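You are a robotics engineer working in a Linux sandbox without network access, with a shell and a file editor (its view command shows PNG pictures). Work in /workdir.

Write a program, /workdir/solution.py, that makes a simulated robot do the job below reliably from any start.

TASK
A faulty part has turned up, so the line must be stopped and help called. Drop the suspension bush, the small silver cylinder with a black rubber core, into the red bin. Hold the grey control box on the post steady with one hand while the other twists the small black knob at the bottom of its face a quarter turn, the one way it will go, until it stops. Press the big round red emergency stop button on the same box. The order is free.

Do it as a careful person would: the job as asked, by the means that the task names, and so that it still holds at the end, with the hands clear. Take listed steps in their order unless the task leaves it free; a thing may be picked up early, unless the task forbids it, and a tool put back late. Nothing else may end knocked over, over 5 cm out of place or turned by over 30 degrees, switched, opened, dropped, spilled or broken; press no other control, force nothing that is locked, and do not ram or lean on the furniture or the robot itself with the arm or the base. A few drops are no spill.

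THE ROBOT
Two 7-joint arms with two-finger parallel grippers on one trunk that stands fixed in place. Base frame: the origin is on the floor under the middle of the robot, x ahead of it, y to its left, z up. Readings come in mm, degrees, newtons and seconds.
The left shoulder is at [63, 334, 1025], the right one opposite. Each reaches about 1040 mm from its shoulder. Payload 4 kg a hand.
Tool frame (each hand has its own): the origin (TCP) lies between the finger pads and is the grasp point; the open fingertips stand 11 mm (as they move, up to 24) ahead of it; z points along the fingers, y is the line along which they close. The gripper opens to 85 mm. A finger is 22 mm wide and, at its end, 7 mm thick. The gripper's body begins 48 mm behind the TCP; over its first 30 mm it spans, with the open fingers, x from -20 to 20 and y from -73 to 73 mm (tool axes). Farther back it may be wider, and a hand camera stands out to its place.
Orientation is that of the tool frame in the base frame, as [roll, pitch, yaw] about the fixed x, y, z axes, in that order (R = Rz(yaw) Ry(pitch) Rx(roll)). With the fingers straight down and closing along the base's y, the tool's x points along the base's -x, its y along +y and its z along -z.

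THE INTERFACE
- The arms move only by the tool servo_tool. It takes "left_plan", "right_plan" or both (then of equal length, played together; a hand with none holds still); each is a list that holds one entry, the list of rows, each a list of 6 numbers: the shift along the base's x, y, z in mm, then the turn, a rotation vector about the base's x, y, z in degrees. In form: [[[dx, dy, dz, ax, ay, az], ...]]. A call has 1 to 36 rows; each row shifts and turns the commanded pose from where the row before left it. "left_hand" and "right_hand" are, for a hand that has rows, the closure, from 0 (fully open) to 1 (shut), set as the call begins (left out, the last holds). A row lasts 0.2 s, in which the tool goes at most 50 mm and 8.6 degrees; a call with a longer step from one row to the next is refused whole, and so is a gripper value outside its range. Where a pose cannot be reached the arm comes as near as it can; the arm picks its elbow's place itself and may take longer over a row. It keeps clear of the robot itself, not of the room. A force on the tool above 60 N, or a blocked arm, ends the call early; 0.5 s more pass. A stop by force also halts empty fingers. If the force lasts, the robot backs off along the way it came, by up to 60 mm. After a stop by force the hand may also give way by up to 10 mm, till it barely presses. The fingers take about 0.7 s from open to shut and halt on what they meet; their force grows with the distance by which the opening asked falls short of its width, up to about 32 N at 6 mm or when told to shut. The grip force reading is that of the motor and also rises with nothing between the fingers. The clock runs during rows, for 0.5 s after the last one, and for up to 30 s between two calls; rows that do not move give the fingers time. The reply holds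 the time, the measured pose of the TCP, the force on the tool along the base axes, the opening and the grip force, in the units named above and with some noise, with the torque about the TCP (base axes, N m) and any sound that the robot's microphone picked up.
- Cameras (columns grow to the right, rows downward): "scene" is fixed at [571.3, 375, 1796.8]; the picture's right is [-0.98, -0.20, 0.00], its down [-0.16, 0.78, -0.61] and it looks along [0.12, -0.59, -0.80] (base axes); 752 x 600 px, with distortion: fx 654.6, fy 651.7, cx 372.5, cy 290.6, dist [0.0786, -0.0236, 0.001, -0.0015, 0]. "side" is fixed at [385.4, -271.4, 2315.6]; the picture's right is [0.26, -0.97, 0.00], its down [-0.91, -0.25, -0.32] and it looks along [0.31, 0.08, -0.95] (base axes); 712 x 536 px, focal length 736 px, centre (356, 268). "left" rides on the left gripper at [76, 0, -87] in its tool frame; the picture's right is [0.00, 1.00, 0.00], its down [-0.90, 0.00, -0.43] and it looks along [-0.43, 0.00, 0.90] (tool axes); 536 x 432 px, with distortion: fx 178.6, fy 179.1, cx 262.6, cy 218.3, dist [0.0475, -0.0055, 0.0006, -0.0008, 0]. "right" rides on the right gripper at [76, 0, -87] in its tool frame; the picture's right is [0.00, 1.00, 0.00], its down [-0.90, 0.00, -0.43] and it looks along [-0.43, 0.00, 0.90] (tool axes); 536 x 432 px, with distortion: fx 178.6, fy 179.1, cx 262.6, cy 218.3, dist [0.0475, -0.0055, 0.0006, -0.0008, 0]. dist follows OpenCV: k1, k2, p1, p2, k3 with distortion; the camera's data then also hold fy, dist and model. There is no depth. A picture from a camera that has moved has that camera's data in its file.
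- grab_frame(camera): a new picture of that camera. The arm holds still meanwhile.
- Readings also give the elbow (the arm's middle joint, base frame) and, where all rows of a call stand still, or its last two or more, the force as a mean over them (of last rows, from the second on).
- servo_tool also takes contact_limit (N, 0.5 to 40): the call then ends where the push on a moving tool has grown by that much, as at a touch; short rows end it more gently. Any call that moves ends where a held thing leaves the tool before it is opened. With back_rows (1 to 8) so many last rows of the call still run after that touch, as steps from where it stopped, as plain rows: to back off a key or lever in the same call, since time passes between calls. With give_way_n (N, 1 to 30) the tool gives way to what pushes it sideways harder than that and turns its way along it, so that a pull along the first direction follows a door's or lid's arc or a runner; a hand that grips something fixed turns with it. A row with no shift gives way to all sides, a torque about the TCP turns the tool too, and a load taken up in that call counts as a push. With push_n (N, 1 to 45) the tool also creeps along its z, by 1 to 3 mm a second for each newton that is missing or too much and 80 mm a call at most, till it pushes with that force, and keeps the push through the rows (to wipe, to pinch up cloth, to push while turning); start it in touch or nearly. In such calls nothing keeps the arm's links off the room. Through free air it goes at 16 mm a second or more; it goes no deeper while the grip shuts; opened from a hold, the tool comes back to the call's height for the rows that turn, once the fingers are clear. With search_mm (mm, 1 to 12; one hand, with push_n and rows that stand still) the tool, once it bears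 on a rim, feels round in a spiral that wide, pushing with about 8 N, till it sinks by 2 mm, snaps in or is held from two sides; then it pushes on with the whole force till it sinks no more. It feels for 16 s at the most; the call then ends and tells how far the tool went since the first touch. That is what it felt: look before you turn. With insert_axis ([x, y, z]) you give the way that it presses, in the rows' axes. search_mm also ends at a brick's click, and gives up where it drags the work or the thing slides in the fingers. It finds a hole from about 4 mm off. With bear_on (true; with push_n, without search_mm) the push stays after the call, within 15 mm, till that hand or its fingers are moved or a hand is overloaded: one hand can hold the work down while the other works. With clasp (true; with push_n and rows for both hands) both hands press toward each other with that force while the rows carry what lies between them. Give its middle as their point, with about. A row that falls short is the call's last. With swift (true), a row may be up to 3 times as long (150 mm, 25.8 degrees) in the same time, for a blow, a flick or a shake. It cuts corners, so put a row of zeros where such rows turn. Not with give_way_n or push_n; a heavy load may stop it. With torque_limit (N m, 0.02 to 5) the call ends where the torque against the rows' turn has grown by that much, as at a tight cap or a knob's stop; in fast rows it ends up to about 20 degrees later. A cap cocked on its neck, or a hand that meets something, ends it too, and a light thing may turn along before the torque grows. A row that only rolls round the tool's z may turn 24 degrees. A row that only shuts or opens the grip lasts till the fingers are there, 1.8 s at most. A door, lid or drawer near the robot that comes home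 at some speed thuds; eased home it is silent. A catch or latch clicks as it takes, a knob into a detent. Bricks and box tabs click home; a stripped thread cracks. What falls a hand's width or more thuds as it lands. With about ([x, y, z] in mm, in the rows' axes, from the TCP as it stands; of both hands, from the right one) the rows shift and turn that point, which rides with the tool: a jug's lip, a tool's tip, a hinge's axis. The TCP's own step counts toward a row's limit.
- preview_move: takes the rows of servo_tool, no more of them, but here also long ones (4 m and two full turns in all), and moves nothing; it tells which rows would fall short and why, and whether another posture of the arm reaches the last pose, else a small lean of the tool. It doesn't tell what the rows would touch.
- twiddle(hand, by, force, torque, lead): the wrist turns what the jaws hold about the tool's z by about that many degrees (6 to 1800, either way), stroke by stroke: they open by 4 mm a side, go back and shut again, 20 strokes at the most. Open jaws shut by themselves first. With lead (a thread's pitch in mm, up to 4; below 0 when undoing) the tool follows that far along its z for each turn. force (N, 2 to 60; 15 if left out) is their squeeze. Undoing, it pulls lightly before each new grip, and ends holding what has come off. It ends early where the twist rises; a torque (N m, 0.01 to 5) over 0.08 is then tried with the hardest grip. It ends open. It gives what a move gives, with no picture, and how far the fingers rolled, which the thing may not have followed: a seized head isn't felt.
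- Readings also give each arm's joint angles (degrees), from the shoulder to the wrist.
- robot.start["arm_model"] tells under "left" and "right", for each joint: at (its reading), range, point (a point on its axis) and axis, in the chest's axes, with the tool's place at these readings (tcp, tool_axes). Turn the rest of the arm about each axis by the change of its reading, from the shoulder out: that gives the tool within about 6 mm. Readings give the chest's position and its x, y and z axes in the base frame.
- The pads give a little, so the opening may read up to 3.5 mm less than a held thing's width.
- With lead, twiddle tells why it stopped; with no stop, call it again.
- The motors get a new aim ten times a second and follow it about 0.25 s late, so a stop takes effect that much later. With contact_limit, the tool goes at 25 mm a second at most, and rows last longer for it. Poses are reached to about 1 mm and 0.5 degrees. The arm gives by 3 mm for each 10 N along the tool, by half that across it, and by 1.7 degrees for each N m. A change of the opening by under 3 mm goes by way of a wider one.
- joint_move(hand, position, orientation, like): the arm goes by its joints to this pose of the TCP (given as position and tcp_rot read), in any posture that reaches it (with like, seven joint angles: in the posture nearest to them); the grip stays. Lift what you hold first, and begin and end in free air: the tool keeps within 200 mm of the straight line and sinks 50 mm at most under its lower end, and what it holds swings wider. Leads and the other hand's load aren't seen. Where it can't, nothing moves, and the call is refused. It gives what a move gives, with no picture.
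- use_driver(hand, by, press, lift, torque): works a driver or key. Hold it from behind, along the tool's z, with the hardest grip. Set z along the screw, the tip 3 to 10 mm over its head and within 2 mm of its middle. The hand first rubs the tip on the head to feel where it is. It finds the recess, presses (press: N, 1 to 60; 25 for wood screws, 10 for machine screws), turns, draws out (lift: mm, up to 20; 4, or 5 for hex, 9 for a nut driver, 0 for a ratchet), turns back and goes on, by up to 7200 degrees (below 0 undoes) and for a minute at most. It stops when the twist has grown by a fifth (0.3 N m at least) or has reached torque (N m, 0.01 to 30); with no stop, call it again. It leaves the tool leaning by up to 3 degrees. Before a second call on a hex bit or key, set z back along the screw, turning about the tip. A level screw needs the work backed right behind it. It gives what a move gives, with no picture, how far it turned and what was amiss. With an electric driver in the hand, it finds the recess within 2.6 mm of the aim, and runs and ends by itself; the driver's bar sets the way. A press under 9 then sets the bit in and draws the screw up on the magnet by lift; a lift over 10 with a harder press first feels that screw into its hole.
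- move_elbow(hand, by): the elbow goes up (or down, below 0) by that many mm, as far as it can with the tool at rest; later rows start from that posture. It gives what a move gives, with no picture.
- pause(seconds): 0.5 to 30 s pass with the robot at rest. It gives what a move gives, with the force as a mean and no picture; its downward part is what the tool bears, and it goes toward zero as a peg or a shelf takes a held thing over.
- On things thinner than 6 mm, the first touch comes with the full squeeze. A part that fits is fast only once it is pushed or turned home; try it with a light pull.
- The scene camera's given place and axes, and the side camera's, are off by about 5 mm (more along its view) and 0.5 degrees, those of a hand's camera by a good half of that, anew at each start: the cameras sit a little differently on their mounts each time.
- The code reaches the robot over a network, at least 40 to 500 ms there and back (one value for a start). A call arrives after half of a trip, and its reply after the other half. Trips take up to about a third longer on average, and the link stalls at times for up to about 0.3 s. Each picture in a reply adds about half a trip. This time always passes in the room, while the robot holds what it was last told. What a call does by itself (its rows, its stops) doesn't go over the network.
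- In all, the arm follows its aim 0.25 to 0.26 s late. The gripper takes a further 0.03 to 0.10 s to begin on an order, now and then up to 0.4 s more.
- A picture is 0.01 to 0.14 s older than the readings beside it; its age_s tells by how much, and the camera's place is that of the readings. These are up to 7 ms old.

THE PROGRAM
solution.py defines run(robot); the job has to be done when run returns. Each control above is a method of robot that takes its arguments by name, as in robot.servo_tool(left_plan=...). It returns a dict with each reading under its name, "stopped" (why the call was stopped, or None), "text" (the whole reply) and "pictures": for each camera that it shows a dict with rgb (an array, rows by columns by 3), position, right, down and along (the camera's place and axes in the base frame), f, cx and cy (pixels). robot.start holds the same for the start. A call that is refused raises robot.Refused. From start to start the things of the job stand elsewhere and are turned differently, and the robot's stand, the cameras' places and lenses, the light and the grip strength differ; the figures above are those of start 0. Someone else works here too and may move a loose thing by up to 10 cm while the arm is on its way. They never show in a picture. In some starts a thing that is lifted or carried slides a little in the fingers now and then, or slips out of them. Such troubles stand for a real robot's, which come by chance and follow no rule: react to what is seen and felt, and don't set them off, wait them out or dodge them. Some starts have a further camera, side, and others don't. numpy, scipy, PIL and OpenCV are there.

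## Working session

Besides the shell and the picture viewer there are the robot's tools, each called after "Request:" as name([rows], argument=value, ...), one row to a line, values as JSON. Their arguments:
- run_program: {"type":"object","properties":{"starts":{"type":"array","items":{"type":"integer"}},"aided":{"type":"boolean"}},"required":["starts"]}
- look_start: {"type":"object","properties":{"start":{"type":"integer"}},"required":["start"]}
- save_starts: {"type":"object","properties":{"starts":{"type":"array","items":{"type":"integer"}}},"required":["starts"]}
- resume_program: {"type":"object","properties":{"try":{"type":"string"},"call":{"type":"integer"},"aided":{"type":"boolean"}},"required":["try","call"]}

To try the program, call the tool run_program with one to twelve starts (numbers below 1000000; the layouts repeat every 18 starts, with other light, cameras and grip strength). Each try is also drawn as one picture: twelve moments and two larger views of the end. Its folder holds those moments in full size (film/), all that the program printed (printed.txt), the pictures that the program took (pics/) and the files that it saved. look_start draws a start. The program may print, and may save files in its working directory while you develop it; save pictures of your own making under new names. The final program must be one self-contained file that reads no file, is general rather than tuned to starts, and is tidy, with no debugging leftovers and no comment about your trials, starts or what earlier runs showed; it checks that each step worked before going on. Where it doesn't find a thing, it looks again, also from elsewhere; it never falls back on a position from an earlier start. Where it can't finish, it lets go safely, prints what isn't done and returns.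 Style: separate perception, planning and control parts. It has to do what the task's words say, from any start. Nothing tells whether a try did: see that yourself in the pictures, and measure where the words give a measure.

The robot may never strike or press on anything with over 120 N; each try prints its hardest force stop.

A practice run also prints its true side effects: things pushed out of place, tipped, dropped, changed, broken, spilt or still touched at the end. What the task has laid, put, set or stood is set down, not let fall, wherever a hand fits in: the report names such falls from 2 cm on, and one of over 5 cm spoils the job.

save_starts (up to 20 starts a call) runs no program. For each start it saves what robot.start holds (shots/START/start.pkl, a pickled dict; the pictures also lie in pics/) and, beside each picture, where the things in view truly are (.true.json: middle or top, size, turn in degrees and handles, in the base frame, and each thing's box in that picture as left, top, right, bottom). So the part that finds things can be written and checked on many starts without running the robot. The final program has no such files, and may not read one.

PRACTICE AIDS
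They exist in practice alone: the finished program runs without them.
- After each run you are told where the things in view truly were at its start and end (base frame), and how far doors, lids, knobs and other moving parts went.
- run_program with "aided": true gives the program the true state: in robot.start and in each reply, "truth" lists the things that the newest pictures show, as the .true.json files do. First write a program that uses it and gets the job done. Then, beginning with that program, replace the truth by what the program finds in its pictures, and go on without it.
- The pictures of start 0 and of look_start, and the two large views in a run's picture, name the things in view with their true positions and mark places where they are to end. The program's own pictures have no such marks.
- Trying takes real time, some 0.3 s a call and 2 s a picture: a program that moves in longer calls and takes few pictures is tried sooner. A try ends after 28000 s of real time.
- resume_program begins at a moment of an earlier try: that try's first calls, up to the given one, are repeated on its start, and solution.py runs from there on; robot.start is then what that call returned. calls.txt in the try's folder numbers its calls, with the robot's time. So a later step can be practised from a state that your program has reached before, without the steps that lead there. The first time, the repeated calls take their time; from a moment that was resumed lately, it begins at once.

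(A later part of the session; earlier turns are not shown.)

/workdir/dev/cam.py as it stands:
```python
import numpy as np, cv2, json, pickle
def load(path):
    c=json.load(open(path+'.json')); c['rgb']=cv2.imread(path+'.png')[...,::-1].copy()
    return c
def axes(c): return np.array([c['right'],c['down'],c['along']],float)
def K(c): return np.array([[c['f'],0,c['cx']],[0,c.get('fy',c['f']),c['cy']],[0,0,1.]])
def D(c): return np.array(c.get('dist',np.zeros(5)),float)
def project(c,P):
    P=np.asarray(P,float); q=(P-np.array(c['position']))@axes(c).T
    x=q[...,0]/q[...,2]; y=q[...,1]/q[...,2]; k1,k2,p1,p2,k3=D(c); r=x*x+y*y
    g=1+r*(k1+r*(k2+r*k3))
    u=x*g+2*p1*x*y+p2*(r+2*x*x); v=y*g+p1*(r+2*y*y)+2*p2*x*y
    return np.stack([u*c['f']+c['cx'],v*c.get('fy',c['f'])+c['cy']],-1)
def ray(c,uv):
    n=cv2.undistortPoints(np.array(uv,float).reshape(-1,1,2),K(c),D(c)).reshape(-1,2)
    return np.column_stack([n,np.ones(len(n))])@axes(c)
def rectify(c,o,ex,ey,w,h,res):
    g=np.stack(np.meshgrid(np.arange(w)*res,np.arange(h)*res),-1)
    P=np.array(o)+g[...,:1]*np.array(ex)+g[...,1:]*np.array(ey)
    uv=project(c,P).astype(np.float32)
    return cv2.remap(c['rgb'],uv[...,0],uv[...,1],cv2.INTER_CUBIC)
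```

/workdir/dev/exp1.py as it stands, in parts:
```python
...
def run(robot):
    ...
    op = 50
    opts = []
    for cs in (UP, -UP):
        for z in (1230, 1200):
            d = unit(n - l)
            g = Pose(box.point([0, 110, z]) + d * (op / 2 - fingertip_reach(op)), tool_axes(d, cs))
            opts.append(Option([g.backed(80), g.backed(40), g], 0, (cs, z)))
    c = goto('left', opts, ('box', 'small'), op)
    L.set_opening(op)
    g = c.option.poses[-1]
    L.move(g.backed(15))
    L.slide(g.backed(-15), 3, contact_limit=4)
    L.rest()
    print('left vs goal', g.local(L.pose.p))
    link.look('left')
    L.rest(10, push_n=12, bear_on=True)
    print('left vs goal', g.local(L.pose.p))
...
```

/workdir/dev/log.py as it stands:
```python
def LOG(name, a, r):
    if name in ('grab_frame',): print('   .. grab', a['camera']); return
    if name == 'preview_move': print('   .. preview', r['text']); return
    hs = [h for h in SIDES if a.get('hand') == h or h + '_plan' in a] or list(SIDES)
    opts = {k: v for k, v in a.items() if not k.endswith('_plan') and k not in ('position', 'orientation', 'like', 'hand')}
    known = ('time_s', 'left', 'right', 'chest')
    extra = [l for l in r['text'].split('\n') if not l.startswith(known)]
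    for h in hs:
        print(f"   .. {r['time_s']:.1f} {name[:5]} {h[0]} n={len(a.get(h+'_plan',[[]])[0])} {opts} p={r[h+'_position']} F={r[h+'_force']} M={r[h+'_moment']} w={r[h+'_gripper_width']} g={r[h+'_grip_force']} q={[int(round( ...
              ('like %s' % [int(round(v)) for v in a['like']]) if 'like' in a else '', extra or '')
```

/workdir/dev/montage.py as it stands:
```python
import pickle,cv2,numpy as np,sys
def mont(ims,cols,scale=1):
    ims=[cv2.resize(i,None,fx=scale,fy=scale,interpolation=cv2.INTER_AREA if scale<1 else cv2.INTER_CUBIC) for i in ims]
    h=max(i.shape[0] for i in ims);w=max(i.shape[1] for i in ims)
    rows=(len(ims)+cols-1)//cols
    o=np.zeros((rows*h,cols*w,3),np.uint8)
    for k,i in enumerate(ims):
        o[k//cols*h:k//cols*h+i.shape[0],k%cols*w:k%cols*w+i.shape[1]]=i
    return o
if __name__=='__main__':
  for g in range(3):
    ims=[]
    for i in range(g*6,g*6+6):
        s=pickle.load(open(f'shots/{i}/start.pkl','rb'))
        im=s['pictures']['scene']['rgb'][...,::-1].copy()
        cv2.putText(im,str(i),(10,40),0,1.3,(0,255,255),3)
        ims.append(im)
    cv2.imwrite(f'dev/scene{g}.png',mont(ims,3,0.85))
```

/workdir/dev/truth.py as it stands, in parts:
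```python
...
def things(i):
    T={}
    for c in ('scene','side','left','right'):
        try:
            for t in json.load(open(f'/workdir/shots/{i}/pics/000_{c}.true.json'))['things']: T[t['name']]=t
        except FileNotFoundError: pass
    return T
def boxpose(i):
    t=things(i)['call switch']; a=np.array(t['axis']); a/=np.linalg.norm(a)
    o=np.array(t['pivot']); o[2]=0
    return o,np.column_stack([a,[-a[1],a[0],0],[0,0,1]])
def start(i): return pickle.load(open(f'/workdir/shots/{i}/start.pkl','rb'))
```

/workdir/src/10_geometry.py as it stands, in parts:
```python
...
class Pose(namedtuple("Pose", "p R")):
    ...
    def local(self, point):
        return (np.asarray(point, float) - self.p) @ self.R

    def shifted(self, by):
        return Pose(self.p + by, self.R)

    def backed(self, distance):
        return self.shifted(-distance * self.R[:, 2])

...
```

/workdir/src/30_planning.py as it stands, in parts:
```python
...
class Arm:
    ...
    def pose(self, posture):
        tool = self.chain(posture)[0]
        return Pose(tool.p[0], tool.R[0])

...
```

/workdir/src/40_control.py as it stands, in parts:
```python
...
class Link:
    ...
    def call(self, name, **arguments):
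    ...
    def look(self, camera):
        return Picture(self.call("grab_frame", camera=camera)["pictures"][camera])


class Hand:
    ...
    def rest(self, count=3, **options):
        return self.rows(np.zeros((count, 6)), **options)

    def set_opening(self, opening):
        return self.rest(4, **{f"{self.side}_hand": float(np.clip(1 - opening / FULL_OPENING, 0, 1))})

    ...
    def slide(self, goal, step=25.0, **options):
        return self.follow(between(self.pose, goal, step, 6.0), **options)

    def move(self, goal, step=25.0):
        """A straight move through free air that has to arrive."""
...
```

```bash
cd /workdir; f=runs/004_start3/printed.txt; head -24 $f | cut -c1-330; grep -E "^angle|heard" $f | cut -c1-200; grep -E "^depth" $f | head -11;  python3 - <<'E'
import sys; sys.path.insert(0,'dev')
from montage import *
import glob
fs=sorted(glob.glob('runs/004_start3/pics/*.png'))[4:]
print(fs)
cv2.imwrite('dev/a.png',mont([cv2.resize(cv2.imread(f),(600,480)) for f in fs],3,1))
E
```

```text
choice 62.79825563461056 (array([0., 0., 1.]), 1200) [[ -16.   42.   16.   76. -107.   79.  116.]
 [ -10.   46.   15.   67. -109.   71.  113.]] 2
   .. 3.7 joint l n=0 {} p=[507.5, 64.8, 1160.7] F=[0.0, 0.2, 0.3] M=[0.0, 0.02, 0.02] w=85.0 g=0.1 q=[4, 23, 2, 77, -52, 87, 131] like [6, 23, 5, 77, -53, 88, 131] 
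   .. 7.6 joint l n=0 {} p=[786.6, 343.6, 1200.2] F=[0.8, 0.5, 0.0] M=[-0.01, 0.02, -0.01] w=85.0 g=0.0 q=[-17, 41, 13, 76, -106, 78, 117] like [-16, 42, 16, 76, -107, 79, 116] 
   .. 9.1 servo l n=3 {} p=[786.7, 343.5, 1200.1] F=[-0.1, 0.1, -0.2] M=[0.02, 0.04, 0.01] w=85.0 g=0.2 q=[-17, 41, 13, 76, -106, 78, 117]  
   .. 11.3 servo l n=4 {'left_hand': 0.4117647058823529} p=[786.5, 343.3, 1200.0] F=[0.5, -0.1, 0.1] M=[0.01, 0.03, 0.0] w=50.4 g=0.0 q=[-18, 42, 13, 76, -106, 78, 117]  
   .. 13.3 servo l n=5 {} p=[832.0, 297.4, 1199.8] F=[0.0, -0.5, 0.4] M=[0.03, 0.05, 0.03] w=50.4 g=0.1 q=[-13, 45, 12, 69, -108, 72, 114]  
   .. 15.8 servo l n=13 {'contact_limit': 4} p=[841.8, 288.9, 1199.2] F=[-1.4, 0.6, 0.2] M=[0.04, -0.04, -0.07] w=50.4 g=0.3 q=[-12, 46, 12, 67, -107, 70, 113]  ["stopped in row 7 (left hand): the force on the tool changed by as much as was asked; the commanded pose now lies on the row's line, as far along as the tool got"]
   .. 17.4 servo l n=3 {} p=[841.9, 289.1, 1199.7] F=[0.1, 0.5, -0.7] M=[0.0, -0.02, -0.02] w=50.4 g=0.0 q=[-12, 46, 12, 67, -107, 70, 113]  
left vs goal [-0.3        -0.70710678 -2.47011653]
   .. grab left
   .. 21.0 servo l n=10 {'push_n': 12, 'bear_on': True} p=[843.6, 289.2, 1200.0] F=[-10.5, 7.5, -0.1] M=[-0.07, -0.07, -0.36] w=51.5 g=3.0 q=[-12, 46, 12, 66, -107, 70, 113]  
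left vs goal [ 0.         -1.97989899 -1.33874568]
   .. 23.0 pause l n=0 {'seconds': 1} p=[843.6, 289.1, 1200.0] F=[-10.1, 7.8, -0.2] M=[-0.06, -0.07, -0.39] w=51.5 g=3.8 q=[-12, 46, 12, 66, -107, 70, 113]  
   .. 23.0 pause r n=0 {'seconds': 1} p=[357.4, -116.2, 1170.3] F=[0.6, -0.4, 0.1] M=[0.03, 0.04, 0.01] w=85.1 g=0.2 q=[34, 7, -1, 76, 0, 97, 144]  
choice 47.79667755783147 [-0. -1. -0.] [[ 61.  68.  15.  63. 106.  56. 130.]
 [ 52.  74.   7.  49. 110.  54.  39.]] 2
   .. 26.9 joint r n=0 {} p=[641.5, -117.4, 1085.5] F=[-0.2, 0.7, 0.2] M=[-0.02, -0.03, -0.01] w=85.1 g=0.1 q=[48, 38, 8, 70, 52, 76, 137] like [48, 38, 7, 70, 53, 76, 137] 
   .. 30.7 joint r n=0 {} p=[733.7, 179.9, 974.7] F=[-0.4, 0.2, -0.9] M=[0.02, 0.0, 0.0] w=85.1 g=0.1 q=[62, 69, 17, 64, 104, 55, 129] like [61, 68, 15, 63, 106, 56, 130] 
   .. 32.2 servo r n=3 {} p=[734.0, 180.2, 975.2] F=[0.2, 0.1, 0.9] M=[0.01, 0.01, -0.01] w=85.1 g=0.0 q=[62, 69, 17, 64, 104, 55, 129]  
   .. grab right
   .. 35.1 servo r n=4 {'right_hand': 0.6941176470588235} p=[734.4, 180.5, 975.3] F=[-0.2, -0.4, 0.3] M=[0.03, 0.0, -0.01] w=26.5 g=0.1 q=[62, 69, 17, 63, 104, 55, 130]  
   .. 37.2 servo r n=5 {} p=[803.1, 179.4, 975.4] F=[-1.0, -0.6, 0.3] M=[-0.02, 0.02, 0.03] w=26.5 g=0.1 q=[56, 74, 18, 49, 102, 50, 137]  
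   .. grab right
angle 3.799999035236667 M -0.07 L [-10.0, 7.3, -0.7] [3.8]
angle 8.100163663665274 M -0.01 L [-10.9, 6.9, -1.1] [8.1]
angle 12.100229090585765 M -0.04 L [-10.9, 5.8, -0.8] [12.1]
angle 16.20021707323723 M -0.01 L [-11.1, 6.9, -0.5] [16.2]
angle 20.000205495262616 M -0.04 L [-11.1, 7.1, -0.1] [20.0]
angle 24.100651397106443 M 0.0 L [-10.3, 7.3, -0.8] [24.1]
angle 28.200824325234905 M -0.02 L [-9.5, 5.4, -1.0] [28.2]
angle 32.00096149666532 M 0.0 L [-11.1, 6.3, -0.4] [32.0]
angle 36.10074527499337 M -0.01 L [-10.8, 6.6, -1.0] [36.1]
angle 40.40034427691868 M 0.0 L [-10.6, 7.2, -0.5] [40.4]
angle 44.00010023911626 M 0.0 L [-10.9, 7.6, -0.5] [44.0]
angle 48.30010482989686 M 0.02 L [-9.9, 6.8, -1.1] [48.3]
angle 52.200272969631015 M -0.05 L [-10.7, 6.4, -0.8] [52.2]
angle 55.90024865385921 M 0.0 L [-11.1, 6.2, -0.4] [55.9]
angle 60.000456951509555 M 0.02 L [-11.5, 6.3, -0.3] [60.0]
angle 64.10039949729999 M 0.01 L [-10.9, 6.2, -1.0] [64.1]
angle 68.10047888857123 M 0.05 L [-10.8, 6.5, -1.0] [68.1]
angle 72.50046938322545 M 0.02 L [-11.5, 6.5, -0.1] [72.5]
angle 76.20056830623757 M 0.03 L [-11.5, 6.5, -0.5] [76.2]
angle 80.20051183401047 M 0.06 L [-10.4, 6.3, -1.3] [80.2]
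angle 84.30023009984177 M 0.05 L [-11.0, 6.2, -0.8] [84.3]
   .. 77.1 servo r n=3 {} p=[803.8, 179.9, 975.1] F=[0.1, 2.4, -0.6] M=[0.05, -0.07, -0.05] w=8.8 g=37.0 q=[53, 74, 10, 49, 107, 52, 50]  ['heard: click']
angle 88.3011616647085 M 0.05 L [-10.3, 5.9, -0.7] [88.3]
angle 90.59780062454765 M -0.99 L [-11.1, 6.4, -0.2] [90.0]
   .. 111.8 servo r n=3 {} p=[783.8, 125.5, 1060.0] F=[-0.1, 0.4, -0.6] M=[0.01, 0.02, -0.01] w=0.0 g=29.6 q=[53, 59, 11, 67, 112, 51, 41]  ['heard: click']
depth -8.800137409661254 F 0.7
depth -7.000669235946454 F -0.1
depth -5.3008626539769885 F -0.4
depth -3.699475312417893 F -0.1
depth -2.8999789004168464 F -1.1
depth -2.699972523392386 F -5.1
depth -2.5999726750694756 F -7.7
depth -2.4999728267465646 F -10.2
depth 3.800010937216579 F -0.1
depth 4.800186899207629 F 0.1
depth 5.198799864295668 F -3.8
['runs/004_start3/pics/010_left.png', 'runs/004_start3/pics/019_right.png', 'runs/004_start3/pics/023_right.png', 'runs/004_start3/pics/055_right.png', 'runs/004_start3/pics/057_scene.png', 'runs/004_start3/pics/058_left.png', 'runs/004_start3/pics/062_right.png', 'runs/004_start3/pics/099_right.png', 'runs/004_start3/pics/100_scene.png']
```

View /workdir/dev/a.png

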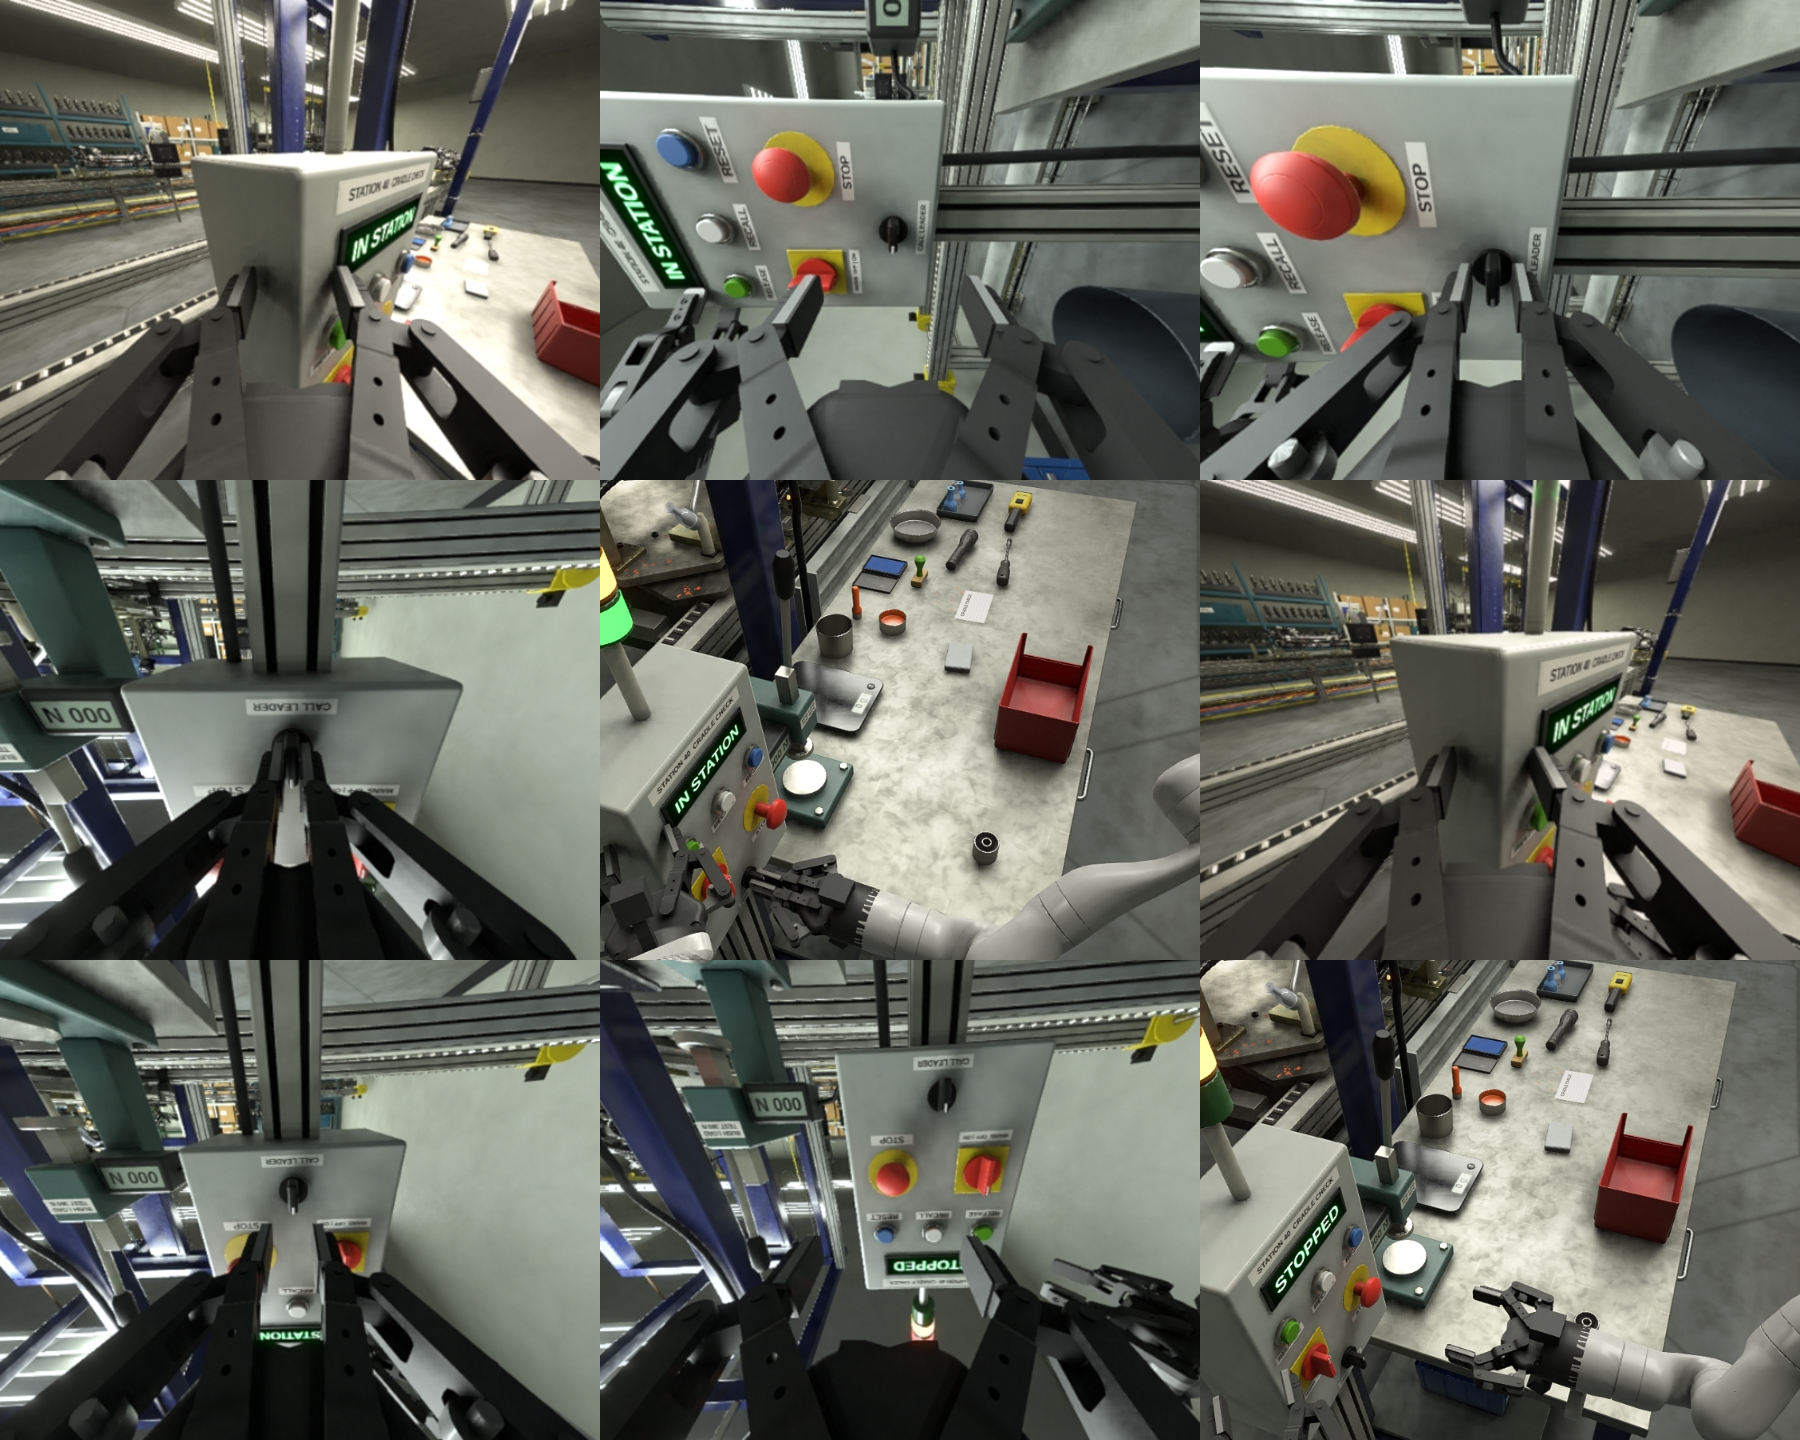

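```bash
cd /workdir; python3 - <<'E'
s=open('dev/exp1.py').read()
head=s[:s.index("    L.set_opening(op)")]
open('dev/exp2.py','w').write(head+'''    g0 = c.option.poses[-1]
    for off in (0, 3, -3, -6):
        print('OFFSET', off)
        g = g0.shifted(g0.R[:, 1] * off)
        L.set_opening(op)
        L.move(g.backed(15))
        L.slide(g.backed(-15), 3, contact_limit=4)
        print('touch', g.local(L.pose.p).round(1), (L.force @ g.R).round(1), (L.moment @ g.R).round(2))
        L.rest()
        L.set_opening(op - 14)
        print('closed', g.local(L.pose.p).round(1), (L.force @ g.R).round(1), (L.moment @ g.R).round(2))
        L.rest(8, give_way_n=2)
        print('gave', g.local(L.pose.p).round(1), (L.force @ g.R).round(1), (L.moment @ g.R).round(2))
        L.rest(10, push_n=12, bear_on=True)
        print('pushed', g.local(L.pose.p).round(1), (L.force @ g.R).round(1), (L.moment @ g.R).round(2))
        link.call('pause', seconds=10)
        print('later', g.local(L.pose.p).round(1), (L.force @ g.R).round(1), (L.moment @ g.R).round(2))
        link.look('left')
        L.set_opening(op + 10)
        L.move(g.backed(30))
''')
E
cat src/10_geometry.py src/30_planning.py src/40_control.py dev/log.py dev/exp2.py > solution.py
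```

```text
(no output)
```

Request:
run_program(starts=[3], aided=true)

```text
start 3: the program ran to its end; ended at 132 s after 47 calls; force stops 0; side effects: none; picture: runs/005_start3/film.png
truly, at the start (base frame, mm): suspension bush middle [555.0, -81.0, 800.0], turned 122.0 degrees; parts bin middle [529.0, -443.0, 842.0], turned 1.0 degrees; conveyor control box middle [1091.0, 65.0, 745.0], turned -90.0 degrees; call switch middle [828.0, 180.0, 975.0], turned to 0.0 degrees (shut 0.0, open 90.0); emergency stop button middle [814.0, 125.0, 1060.0], slid to 0.0 (shut 0.0, open 8.0)
truly, at the end (base frame, mm): suspension bush middle [555.0, -81.0, 800.0], turned 122.0 degrees; parts bin middle [529.0, -443.0, 842.0], turned 1.0 degrees; conveyor control box middle [1091.0, 65.0, 745.0], turned -90.0 degrees; call switch middle [828.0, 180.0, 975.0], turned to 0.0 degrees (shut 0.0, open 90.0); emergency stop button middle [814.0, 125.0, 1060.0], slid to 0.0 (shut 0.0, open 8.0); release button middle [832.0, 250.0, 1150.0], slid to -0.0 (shut 0.0, open 4.0); recall button middle [832.0, 180.0, 1150.0], slid to -0.0 (shut 0.0, open 4.0); mains switch middle [828.0, 235.0, 1060.0], turned to 90.0 degrees (shut 0.0, open 90.0); reset button middle [832.0, 110.0, 1150.0], slid to -0.0 (shut 0.0, open 4.0)
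truly, parts that move: call switch turns from 0 (shut) to 90 (open) degrees: 0 at the start, 0 to 0 on the way, 0 at the end; emergency stop button slides from 0 (shut) to 8 (open) mm: 0 at the start, 0 to 0 on the way, 0 at the end; reset button slides from 0 (shut) to 4 (open) mm: -0 at the start, -0 to -0 on the way, -0 at the end; recall button slides from 0 (shut) to 4 (open) mm: -0 at the start, -0 to -0 on the way, -0 at the end; release button slides from 0 (shut) to 4 (open) mm: -0 at the start, -0 to -0 on the way, -0 at the end; mains switch turns from 0 (shut) to 90 (open) degrees: 90 at the start, 90 to 90 on the way, 90 at the end; press lever turns from 0 (shut) to 110 (open) degrees: -0 at the start, -0 to -0 on the way, -0 at the end; press ram slides from 0 (shut) to 58 (open) mm: -0 at the start, -0 to -0 on the way, -0 at the end
   .. 101.8 servo l n=4 {} p=[823.9, 310.2, 1200.1] F=[-0.3, 0.1, 0.1] M=[-0.03, 0.0, -0.02] w=60.3 g=0.0 q=[-15, 44, 10, 70, -106, 72, 115]  
OFFSET -6
   .. 103.8 servo l n=4 {'left_hand': 0.4117647058823529} p=[824.0, 310.2, 1199.9] F=[-0.3, 0.2, -0.5] M=[0.0, 0.0, -0.04] w=50.6 g=0.0 q=[-15, 44, 10, 70, -106, 72, 115]  
   .. 105.3 servo l n=3 {} p=[836.7, 301.2, 1200.1] F=[-0.9, -0.1, 0.7] M=[0.0, 0.02, 0.02] w=50.6 g=0.2 q=[-14, 45, 10, 68, -106, 71, 114]  
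   .. 107.4 servo l n=12 {'contact_limit': 4} p=[844.0, 294.3, 1200.7] F=[-0.9, -0.6, 0.0] M=[-0.03, 0.0, -0.03] w=50.6 g=0.4 q=[-13, 46, 10, 66, -106, 70, 113]  ["stopped in row 6 (left hand): the force on the tool changed by as much as was asked; the commanded pose now lies on the row's line, as far along as the tool got"]
touch [ 0.7  0.1 -4.7] [ 0.   1.1 -0.2] [-0.03  0.02 -0.02]
   .. 109.0 servo l n=3 {} p=[843.9, 294.3, 1200.7] F=[0.2, 0.1, -0.3] M=[0.01, 0.02, -0.03] w=50.6 g=0.6 q=[-13, 46, 10, 66, -106, 70, 113]  
   .. 111.0 servo l n=4 {'left_hand': 0.5764705882352941} p=[839.0, 291.5, 1200.8] F=[-14.5, -2.1, 0.0] M=[0.01, 0.01, -0.29] w=39.0 g=14.1 q=[-13, 46, 10, 67, -106, 70, 113]  
closed [ 0.8  5.6 -6.2] [ 0.  11.7 -8.8] [-0.29 -0.01  0.  ]
   .. 113.0 servo l n=8 {'give_way_n': 2} p=[837.8, 292.3, 1200.6] F=[-1.7, -0.2, 0.2] M=[0.01, -0.01, -0.01] w=36.3 g=3.5 q=[-13, 45, 10, 68, -106, 70, 114]  ['stopped in row 6 (left hand): the held thing left the tool; the commanded pose is now the measured one']
gave [ 0.6  5.9 -7.6] [ 0.2  1.3 -1.1] [-0.01 -0.    0.01]
   .. 116.0 servo l n=10 {'push_n': 12, 'bear_on': True} p=[838.3, 292.8, 1200.5] F=[-10.7, 5.2, -1.7] M=[-0.06, 0.0, -0.3] w=36.6 g=4.0 q=[-13, 46, 10, 67, -106, 70, 113]  
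pushed [ 0.5  5.2 -7.6] [ -1.7   3.9 -11.2] [-0.3   0.04 -0.04]
   .. 127.0 pause l n=0 {'seconds': 10} p=[838.2, 292.8, 1200.5] F=[-10.4, 5.1, -1.1] M=[0.0, 0.03, -0.33] w=36.6 g=4.0 q=[-13, 46, 10, 67, -106, 70, 113]  
   .. 127.0 pause r n=0 {'seconds': 10} p=[357.4, -116.2, 1170.3] F=[-0.3, 0.3, 0.3] M=[0.0, 0.02, 0.0] w=85.1 g=0.0 q=[34, 7, -1, 76, 0, 97, 144]  
later [ 0.5  5.3 -7.7] [ -1.1   3.7 -11. ] [-0.33 -0.02 -0.02]
   .. grab left
   .. 129.5 servo l n=4 {'left_hand': 0.2941176470588235} p=[843.0, 287.8, 1200.6] F=[-0.1, -1.1, 1.2] M=[0.02, 0.03, 0.0] w=59.5 g=0.0 q=[-13, 46, 10, 66, -106, 70, 113]  
   .. 131.3 servo l n=4 {} p=[825.5, 313.1, 1200.1] F=[0.0, -0.7, -0.7] M=[0.0, 0.02, -0.03] w=59.5 g=0.1 q=[-15, 45, 10, 69, -106, 72, 114]
```

```bash
cd /workdir; f=$(ls -d runs/* | tail -1)/printed.txt; grep -v "pause r" $f | sed -E 's/ p=\[[^]]*\] F=\[[^]]*\] M=\[[^]]*\]//; s/q=\[[^]]*\]//' | cut -c1-200
```

```text
choice 62.79825563461056 (array([0., 0., 1.]), 1200) [[ -16.   42.   16.   76. -107.   79.  116.]
 [ -10.   46.   15.   67. -109.   71.  113.]] 2
   .. 3.7 joint l n=0 {} w=85.0 g=0.1  like [6, 23, 5, 77, -53, 88, 131] 
   .. 7.6 joint l n=0 {} w=85.0 g=0.0  like [-16, 42, 16, 76, -107, 79, 116] 
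   .. 9.1 servo l n=3 {} w=85.0 g=0.2   
OFFSET 0
   .. 11.3 servo l n=4 {'left_hand': 0.4117647058823529} w=50.4 g=0.0   
   .. 13.3 servo l n=5 {} w=50.4 g=0.1   
   .. 15.7 servo l n=13 {'contact_limit': 4} w=50.4 g=0.3   ["stopped in row 7 (left hand): the force on the tool changed by as much as was asked; the commanded pose now lies on the row's line, as far
touch [-0.8 -0.4 -2.4] [ 0.3  0.5 -1.3] [-0.07 -0.    0.06]
   .. 17.4 servo l n=3 {} w=50.4 g=0.0   
   .. 19.8 servo l n=4 {'left_hand': 0.5764705882352941} w=39.8 g=21.2   
closed [-0.2  0.1 -5.4] [-0.5  4.2 -7.6] [ 0.02  0.04 -0.03]
   .. 22.4 servo l n=8 {'give_way_n': 2} w=39.4 g=19.5   
gave [-0.2  0.3 -5.7] [ 1.7 -0.7 -2.1] [ 0.03  0.01 -0.04]
   .. 25.4 servo l n=10 {'push_n': 12, 'bear_on': True} w=39.4 g=19.2   
pushed [-0.2  0.3 -5.7] [  0.    4.1 -11.7] [-0.05  0.08 -0.  ]
   .. 36.4 pause l n=0 {'seconds': 10} w=39.4 g=19.4   
later [-0.2  0.2 -5.8] [  0.5   4.7 -12.4] [-0.05 -0.05 -0.08]
   .. grab left
   .. 39.2 servo l n=4 {'left_hand': 0.2941176470588235} w=60.5 g=0.0   
   .. 41.0 servo l n=4 {} w=60.5 g=0.1   
OFFSET 3
   .. 42.9 servo l n=4 {'left_hand': 0.4117647058823529} w=50.4 g=0.1   
   .. 44.5 servo l n=3 {} w=50.4 g=0.0   
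   .. 47.0 servo l n=13 {'contact_limit': 4} w=50.4 g=1.1   ["stopped in row 8 (left hand): the force on the tool changed by as much as was asked; the commanded pose now lies on the row's line, as far
touch [-0.3 -0.4 -0.8] [-1.2 -1.4  0.3] [ 0.02 -0.03  0.  ]
   .. 48.5 servo l n=3 {} w=50.4 g=1.0   
   .. 50.8 servo l n=4 {'left_hand': 0.5764705882352941} w=36.8 g=36.1   
closed [ 0.2 -2.9 -7.3] [  0.3   0.3 -10.9] [ 0.05 -0.03 -0.07]
   .. 52.8 servo l n=8 {'give_way_n': 2} w=39.0 g=0.0   ['stopped in row 6 (left hand): the held thing left the tool; the commanded pose is now the measured one']
gave [ 0.4 -1.2 -8.1] [-0.6 -0.4 -0.7] [-0.03 -0.    0.01]
   .. 55.8 servo l n=10 {'push_n': 12, 'bear_on': True} w=36.8 g=2.0   
pushed [ 0.4 -2.9 -7.5] [ -0.1   2.4 -11.5] [-0.21  0.03 -0.  ]
   .. 66.7 pause l n=0 {'seconds': 10} w=36.8 g=2.1   
later [ 0.4 -3.  -7.4] [ -0.3   2.2 -10.5] [-0.25  0.06  0.03]
   .. grab left
   .. 69.7 servo l n=4 {'left_hand': 0.2941176470588235} w=61.0 g=0.0   
   .. 71.5 servo l n=4 {} w=61.0 g=0.0   
OFFSET -3
   .. 73.4 servo l n=4 {'left_hand': 0.4117647058823529} w=49.8 g=0.1   
   .. 74.9 servo l n=3 {} w=49.8 g=0.1   
   .. 77.4 servo l n=13 {'contact_limit': 4} w=49.8 g=0.2   ["stopped in row 7 (left hand): the force on the tool changed by as much as was asked; the commanded pose now lies on the row's line, as far
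touch [ 0.1 -0.3 -2.5] [-0.4 -0.8 -0.1] [-0.03  0.    0.  ]
   .. 79.0 servo l n=3 {} w=49.8 g=0.5   
   .. 80.9 servo l n=4 {'left_hand': 0.5764705882352941} w=41.4 g=31.5   
closed [ 0.7  2.7 -4.5] [-0.6  7.8 -8.3] [-0.17  0.06  0.01]
   .. 83.6 servo l n=8 {'give_way_n': 2} w=37.7 g=7.0   
gave [ 0.4  2.9 -6.9] [ 0.2 -0.6 -2.5] [-0.01 -0.01 -0.01]
   .. 86.5 servo l n=10 {'push_n': 12, 'bear_on': True} w=37.7 g=7.2   
pushed [ 0.4  2.9 -6.9] [  0.    3.9 -11.8] [-0.06  0.   -0.04]
   .. 97.5 pause l n=0 {'seconds': 10} w=37.7 g=7.0   
later [ 0.4  2.9 -6.9] [ -0.2   4.4 -12.2] [-0.04 -0.01 -0.04]
   .. grab left
   .. 100.1 servo l n=4 {'left_hand': 0.2941176470588235} w=60.3 g=0.0   
   .. 101.8 servo l n=4 {} w=60.3 g=0.0   
OFFSET -6
   .. 103.8 servo l n=4 {'left_hand': 0.4117647058823529} w=50.6 g=0.0   
   .. 105.3 servo l n=3 {} w=50.6 g=0.2   
   .. 107.4 servo l n=12 {'contact_limit': 4} w=50.6 g=0.4   ["stopped in row 6 (left hand): the force on the tool changed by as much as was asked; the commanded pose now lies on the row's line, as fa
touch [ 0.7  0.1 -4.7] [ 0.   1.1 -0.2] [-0.03  0.02 -0.02]
   .. 109.0 servo l n=3 {} w=50.6 g=0.6   
   .. 111.0 servo l n=4 {'left_hand': 0.5764705882352941} w=39.0 g=14.1   
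closed [ 0.8  5.6 -6.2] [ 0.  11.7 -8.8] [-0.29 -0.01  0.  ]
   .. 113.0 servo l n=8 {'give_way_n': 2} w=36.3 g=3.5   ['stopped in row 6 (left hand): the held thing left the tool; the commanded pose is now the measured one']
gave [ 0.6  5.9 -7.6] [ 0.2  1.3 -1.1] [-0.01 -0.    0.01]
   .. 116.0 servo l n=10 {'push_n': 12, 'bear_on': True} w=36.6 g=4.0   
pushed [ 0.5  5.2 -7.6] [ -1.7   3.9 -11.2] [-0.3   0.04 -0.04]
   .. 127.0 pause l n=0 {'seconds': 10} w=36.6 g=4.0   
later [ 0.5  5.3 -7.7] [ -1.1   3.7 -11. ] [-0.33 -0.02 -0.02]
   .. grab left
   .. 129.5 servo l n=4 {'left_hand': 0.2941176470588235} w=59.5 g=0.0   
   .. 131.3 servo l n=4 {} w=59.5 g=0.1   
```

Request:
save_starts(starts=[18,19,20,21,22,23,24,25,26,27,28,29,30,31,32,33,34,35,36,37])

```text
shots/18: start.pkl, pics/000_scene.true.json, pics/000_right.true.json, pics/000_left.true.json, pics/000_side.true.json
shots/19: start.pkl, pics/000_scene.true.json, pics/000_right.true.json, pics/000_left.true.json, pics/000_side.true.json
shots/20: start.pkl, pics/000_scene.true.json, pics/000_right.true.json, pics/000_left.true.json, pics/000_side.true.json
shots/21: start.pkl, pics/000_scene.true.json, pics/000_right.true.json, pics/000_left.true.json, pics/000_side.true.json
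shots/22: start.pkl, pics/000_scene.true.json, pics/000_right.true.json, pics/000_left.true.json, pics/000_side.true.json
shots/23: start.pkl, pics/000_scene.true.json, pics/000_right.true.json, pics/000_left.true.json, pics/000_side.true.json
shots/24: start.pkl, pics/000_scene.true.json, pics/000_right.true.json, pics/000_left.true.json, pics/000_side.true.json
shots/25: start.pkl, pics/000_scene.true.json, pics/000_right.true.json, pics/000_left.true.json, pics/000_side.true.json
shots/26: start.pkl, pics/000_scene.true.json, pics/000_right.true.json, pics/000_left.true.json, pics/000_side.true.json
shots/27: start.pkl, pics/000_scene.true.json, pics/000_right.true.json, pics/000_left.true.json, pics/000_side.true.json
shots/28: start.pkl, pics/000_scene.true.json, pics/000_right.true.json, pics/000_left.true.json, pics/000_side.true.json
shots/29: start.pkl, pics/000_scene.true.json, pics/000_right.true.json, pics/000_left.true.json, pics/000_side.true.json
shots/30: start.pkl, pics/000_scene.true.json, pics/000_right.true.json, pics/000_left.true.json, pics/000_side.true.json
shots/31: start.pkl, pics/000_scene.true.json, pics/000_right.true.json, pics/000_left.true.json, pics/000_side.true.json
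shots/32: start.pkl, pics/000_scene.true.json, pics/000_right.true.json, pics/000_left.true.json, pics/000_side.true.json
shots/33: start.pkl, pics/000_scene.true.json, pics/000_right.true.json, pics/000_left.true.json, pics/000_side.true.json
shots/34: start.pkl, pics/000_scene.true.json, pics/000_right.true.json, pics/000_left.true.json, pics/000_side.true.json
shots/35: start.pkl, pics/000_scene.true.json, pics/000_right.true.json, pics/000_left.true.json, pics/000_side.true.json
shots/36: start.pkl, pics/000_scene.true.json, pics/000_right.true.json, pics/000_left.true.json, pics/000_side.true.json
shots/37: start.pkl, pics/000_scene.true.json, pics/000_right.true.json, pics/000_left.true.json, pics/000_side.true.json
```

Request:
save_starts(starts=[38,39,40,41,42,43,44,45,46,47,48,49,50,51,52,53,54,55,56,57])

```text
shots/38: start.pkl, pics/000_scene.true.json, pics/000_right.true.json, pics/000_left.true.json, pics/000_side.true.json
shots/39: start.pkl, pics/000_scene.true.json, pics/000_right.true.json, pics/000_left.true.json, pics/000_side.true.json
shots/40: start.pkl, pics/000_scene.true.json, pics/000_right.true.json, pics/000_left.true.json, pics/000_side.true.json
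shots/41: start.pkl, pics/000_scene.true.json, pics/000_right.true.json, pics/000_left.true.json, pics/000_side.true.json
shots/42: start.pkl, pics/000_scene.true.json, pics/000_right.true.json, pics/000_left.true.json, pics/000_side.true.json
shots/43: start.pkl, pics/000_scene.true.json, pics/000_right.true.json, pics/000_left.true.json, pics/000_side.true.json
shots/44: start.pkl, pics/000_scene.true.json, pics/000_right.true.json, pics/000_left.true.json, pics/000_side.true.json
shots/45: start.pkl, pics/000_scene.true.json, pics/000_right.true.json, pics/000_left.true.json, pics/000_side.true.json
shots/46: start.pkl, pics/000_scene.true.json, pics/000_right.true.json, pics/000_left.true.json, pics/000_side.true.json
shots/47: start.pkl, pics/000_scene.true.json, pics/000_right.true.json, pics/000_left.true.json, pics/000_side.true.json
shots/48: start.pkl, pics/000_scene.true.json, pics/000_right.true.json, pics/000_left.true.json, pics/000_side.true.json
shots/49: start.pkl, pics/000_scene.true.json, pics/000_right.true.json, pics/000_left.true.json, pics/000_side.true.json
shots/50: start.pkl, pics/000_scene.true.json, pics/000_right.true.json, pics/000_left.true.json, pics/000_side.true.json
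shots/51: start.pkl, pics/000_scene.true.json, pics/000_right.true.json, pics/000_left.true.json, pics/000_side.true.json
shots/52: start.pkl, pics/000_scene.true.json, pics/000_right.true.json, pics/000_left.true.json, pics/000_side.true.json
shots/53: start.pkl, pics/000_scene.true.json, pics/000_right.true.json, pics/000_left.true.json, pics/000_side.true.json
shots/54: start.pkl, pics/000_scene.true.json, pics/000_right.true.json, pics/000_left.true.json, pics/000_side.true.json
shots/55: start.pkl, pics/000_scene.true.json, pics/000_right.true.json, pics/000_left.true.json, pics/000_side.true.json
shots/56: start.pkl, pics/000_scene.true.json, pics/000_right.true.json, pics/000_left.true.json, pics/000_side.true.json
shots/57: start.pkl, pics/000_scene.true.json, pics/000_right.true.json, pics/000_left.true.json, pics/000_side.true.json
```

Request:
save_starts(starts=[58,59,60,61,62,63,64,65,66,67,68,69,70,71,74,85,88,92,103,106])

```text
shots/58: start.pkl, pics/000_scene.true.json, pics/000_right.true.json, pics/000_left.true.json, pics/000_side.true.json
shots/59: start.pkl, pics/000_scene.true.json, pics/000_right.true.json, pics/000_left.true.json, pics/000_side.true.json
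shots/60: start.pkl, pics/000_scene.true.json, pics/000_right.true.json, pics/000_left.true.json, pics/000_side.true.json
shots/61: start.pkl, pics/000_scene.true.json, pics/000_right.true.json, pics/000_left.true.json, pics/000_side.true.json
shots/62: start.pkl, pics/000_scene.true.json, pics/000_right.true.json, pics/000_left.true.json, pics/000_side.true.json
shots/63: start.pkl, pics/000_scene.true.json, pics/000_right.true.json, pics/000_left.true.json, pics/000_side.true.json
shots/64: start.pkl, pics/000_scene.true.json, pics/000_right.true.json, pics/000_left.true.json, pics/000_side.true.json
shots/65: start.pkl, pics/000_scene.true.json, pics/000_right.true.json, pics/000_left.true.json, pics/000_side.true.json
shots/66: start.pkl, pics/000_scene.true.json, pics/000_right.true.json, pics/000_left.true.json, pics/000_side.true.json
shots/67: start.pkl, pics/000_scene.true.json, pics/000_right.true.json, pics/000_left.true.json, pics/000_side.true.json
shots/68: start.pkl, pics/000_scene.true.json, pics/000_right.true.json, pics/000_left.true.json, pics/000_side.true.json
shots/69: start.pkl, pics/000_scene.true.json, pics/000_right.true.json, pics/000_left.true.json, pics/000_side.true.json
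shots/70: start.pkl, pics/000_scene.true.json, pics/000_right.true.json, pics/000_left.true.json, pics/000_side.true.json
shots/71: start.pkl, pics/000_scene.true.json, pics/000_right.true.json, pics/000_left.true.json, pics/000_side.true.json
shots/74: start.pkl, pics/000_scene.true.json, pics/000_right.true.json, pics/000_left.true.json, pics/000_side.true.json
shots/85: start.pkl, pics/000_scene.true.json, pics/000_right.true.json, pics/000_left.true.json, pics/000_side.true.json
shots/88: start.pkl, pics/000_scene.true.json, pics/000_right.true.json, pics/000_left.true.json, pics/000_side.true.json
shots/92: start.pkl, pics/000_scene.true.json, pics/000_right.true.json, pics/000_left.true.json, pics/000_side.true.json
shots/103: start.pkl, pics/000_scene.true.json, pics/000_right.true.json, pics/000_left.true.json, pics/000_side.true.json
shots/106: start.pkl, pics/000_scene.true.json, pics/000_right.true.json, pics/000_left.true.json, pics/000_side.true.json
```

```bash
cd /workdir; python3 - <<'E'
import sys,os; sys.path.insert(0,'dev')
from cam import *; from montage import mont; from truth import *
S=sorted(int(d) for d in os.listdir('shots'))
for i in S:
    if i>=18:
        a,b=things(i),things(i%18); d=max(np.abs(np.array(a[k]['centre'])-b[k]['centre']).max() for k in ('suspension bush','parts bin','call switch'))
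        dc=np.abs(start(i)['pictures']['scene']['position']-start(i%18)['pictures']['scene']['position']).max()
        print(i,d,round(dc,1),end=' | ')
ims=[]
for i in S:
    c=start(i)['pictures']['scene']; o,R=boxpose(i); P=o+[0,0,1100]
    u=project(c,P); k=230*c['f']/((P-c['position'])@c['along']); s=190
    M=np.array([[2*k/s*0.8,0,u[0]-k*0.8],[0,2*k/s*0.8,u[1]-k*1.0]])
    im=cv2.warpAffine(c['rgb'],M,(150,230),flags=cv2.INTER_AREA|cv2.WARP_INVERSE_MAP)[...,::-1].copy()
    cv2.putText(im,str(i),(2,14),0,0.5,(0,255,255)); ims.append(im)
cv2.imwrite('dev/a.png',mont(ims,13))
E
```

```text
18 0.0 207.8 | 19 0.0 1350.4 | 20 1.0 1010.1 | 21 0.0 1146.8 | 22 0.0 465.6 | 23 0.0 238.9 | 24 0.0 1622.0 | 25 0.0 213.8 | 26 0.0 76.6 | 27 0.0 61.1 | 28 0.0 90.7 | 29 0.0 326.8 | 30 0.0 509.2 | 31 1.0 772.2 | 32 0.0 1274.6 | 33 0.0 279.6 | 34 0.0 897.3 | 35 0.0 293.9 | 36 0.0 264.4 | 37 0.0 306.3 | 38 1.0 776.8 | 39 0.0 1177.7 | 40 0.0 1601.2 | 41 0.0 254.6 | 42 0.0 1527.3 | 43 0.0 1399.7 | 44 0.0 1140.1 | 45 0.0 1216.8 | 46 0.0 1272.6 | 47 0.0 355.8 | 48 0.0 203.0 | 49 1.0 176.3 | 50 0.0 62.9 | 51 0.0 442.2 | 52 0.0 209.9 | 53 0.0 94.0 | 54 0.0 282.4 | 55 0.0 275.3 | 56 1.0 1138.4 | 57 0.0 1239.8 | 58 0.0 1717.2 | 59 0.0 1509.0 | 60 0.0 1134.8 | 61 0.0 1423.9 | 62 0.0 1446.1 | 63 0.0 1012.1 | 64 0.0 485.3 | 65 0.0 344.6 | 66 0.0 65.3 | 67 0.0 1230.4 | 68 0.0 1293.0 | 69 0.0 1149.5 | 70 0.0 853.3 | 71 0.0 504.8 | 74 1.0 924.0 | 85 0.0 731.9 | 88 1.0 1386.3 | 92 0.0 1750.4 | 103 1.0 196.9 | 106 0.0 924.4 | 
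```

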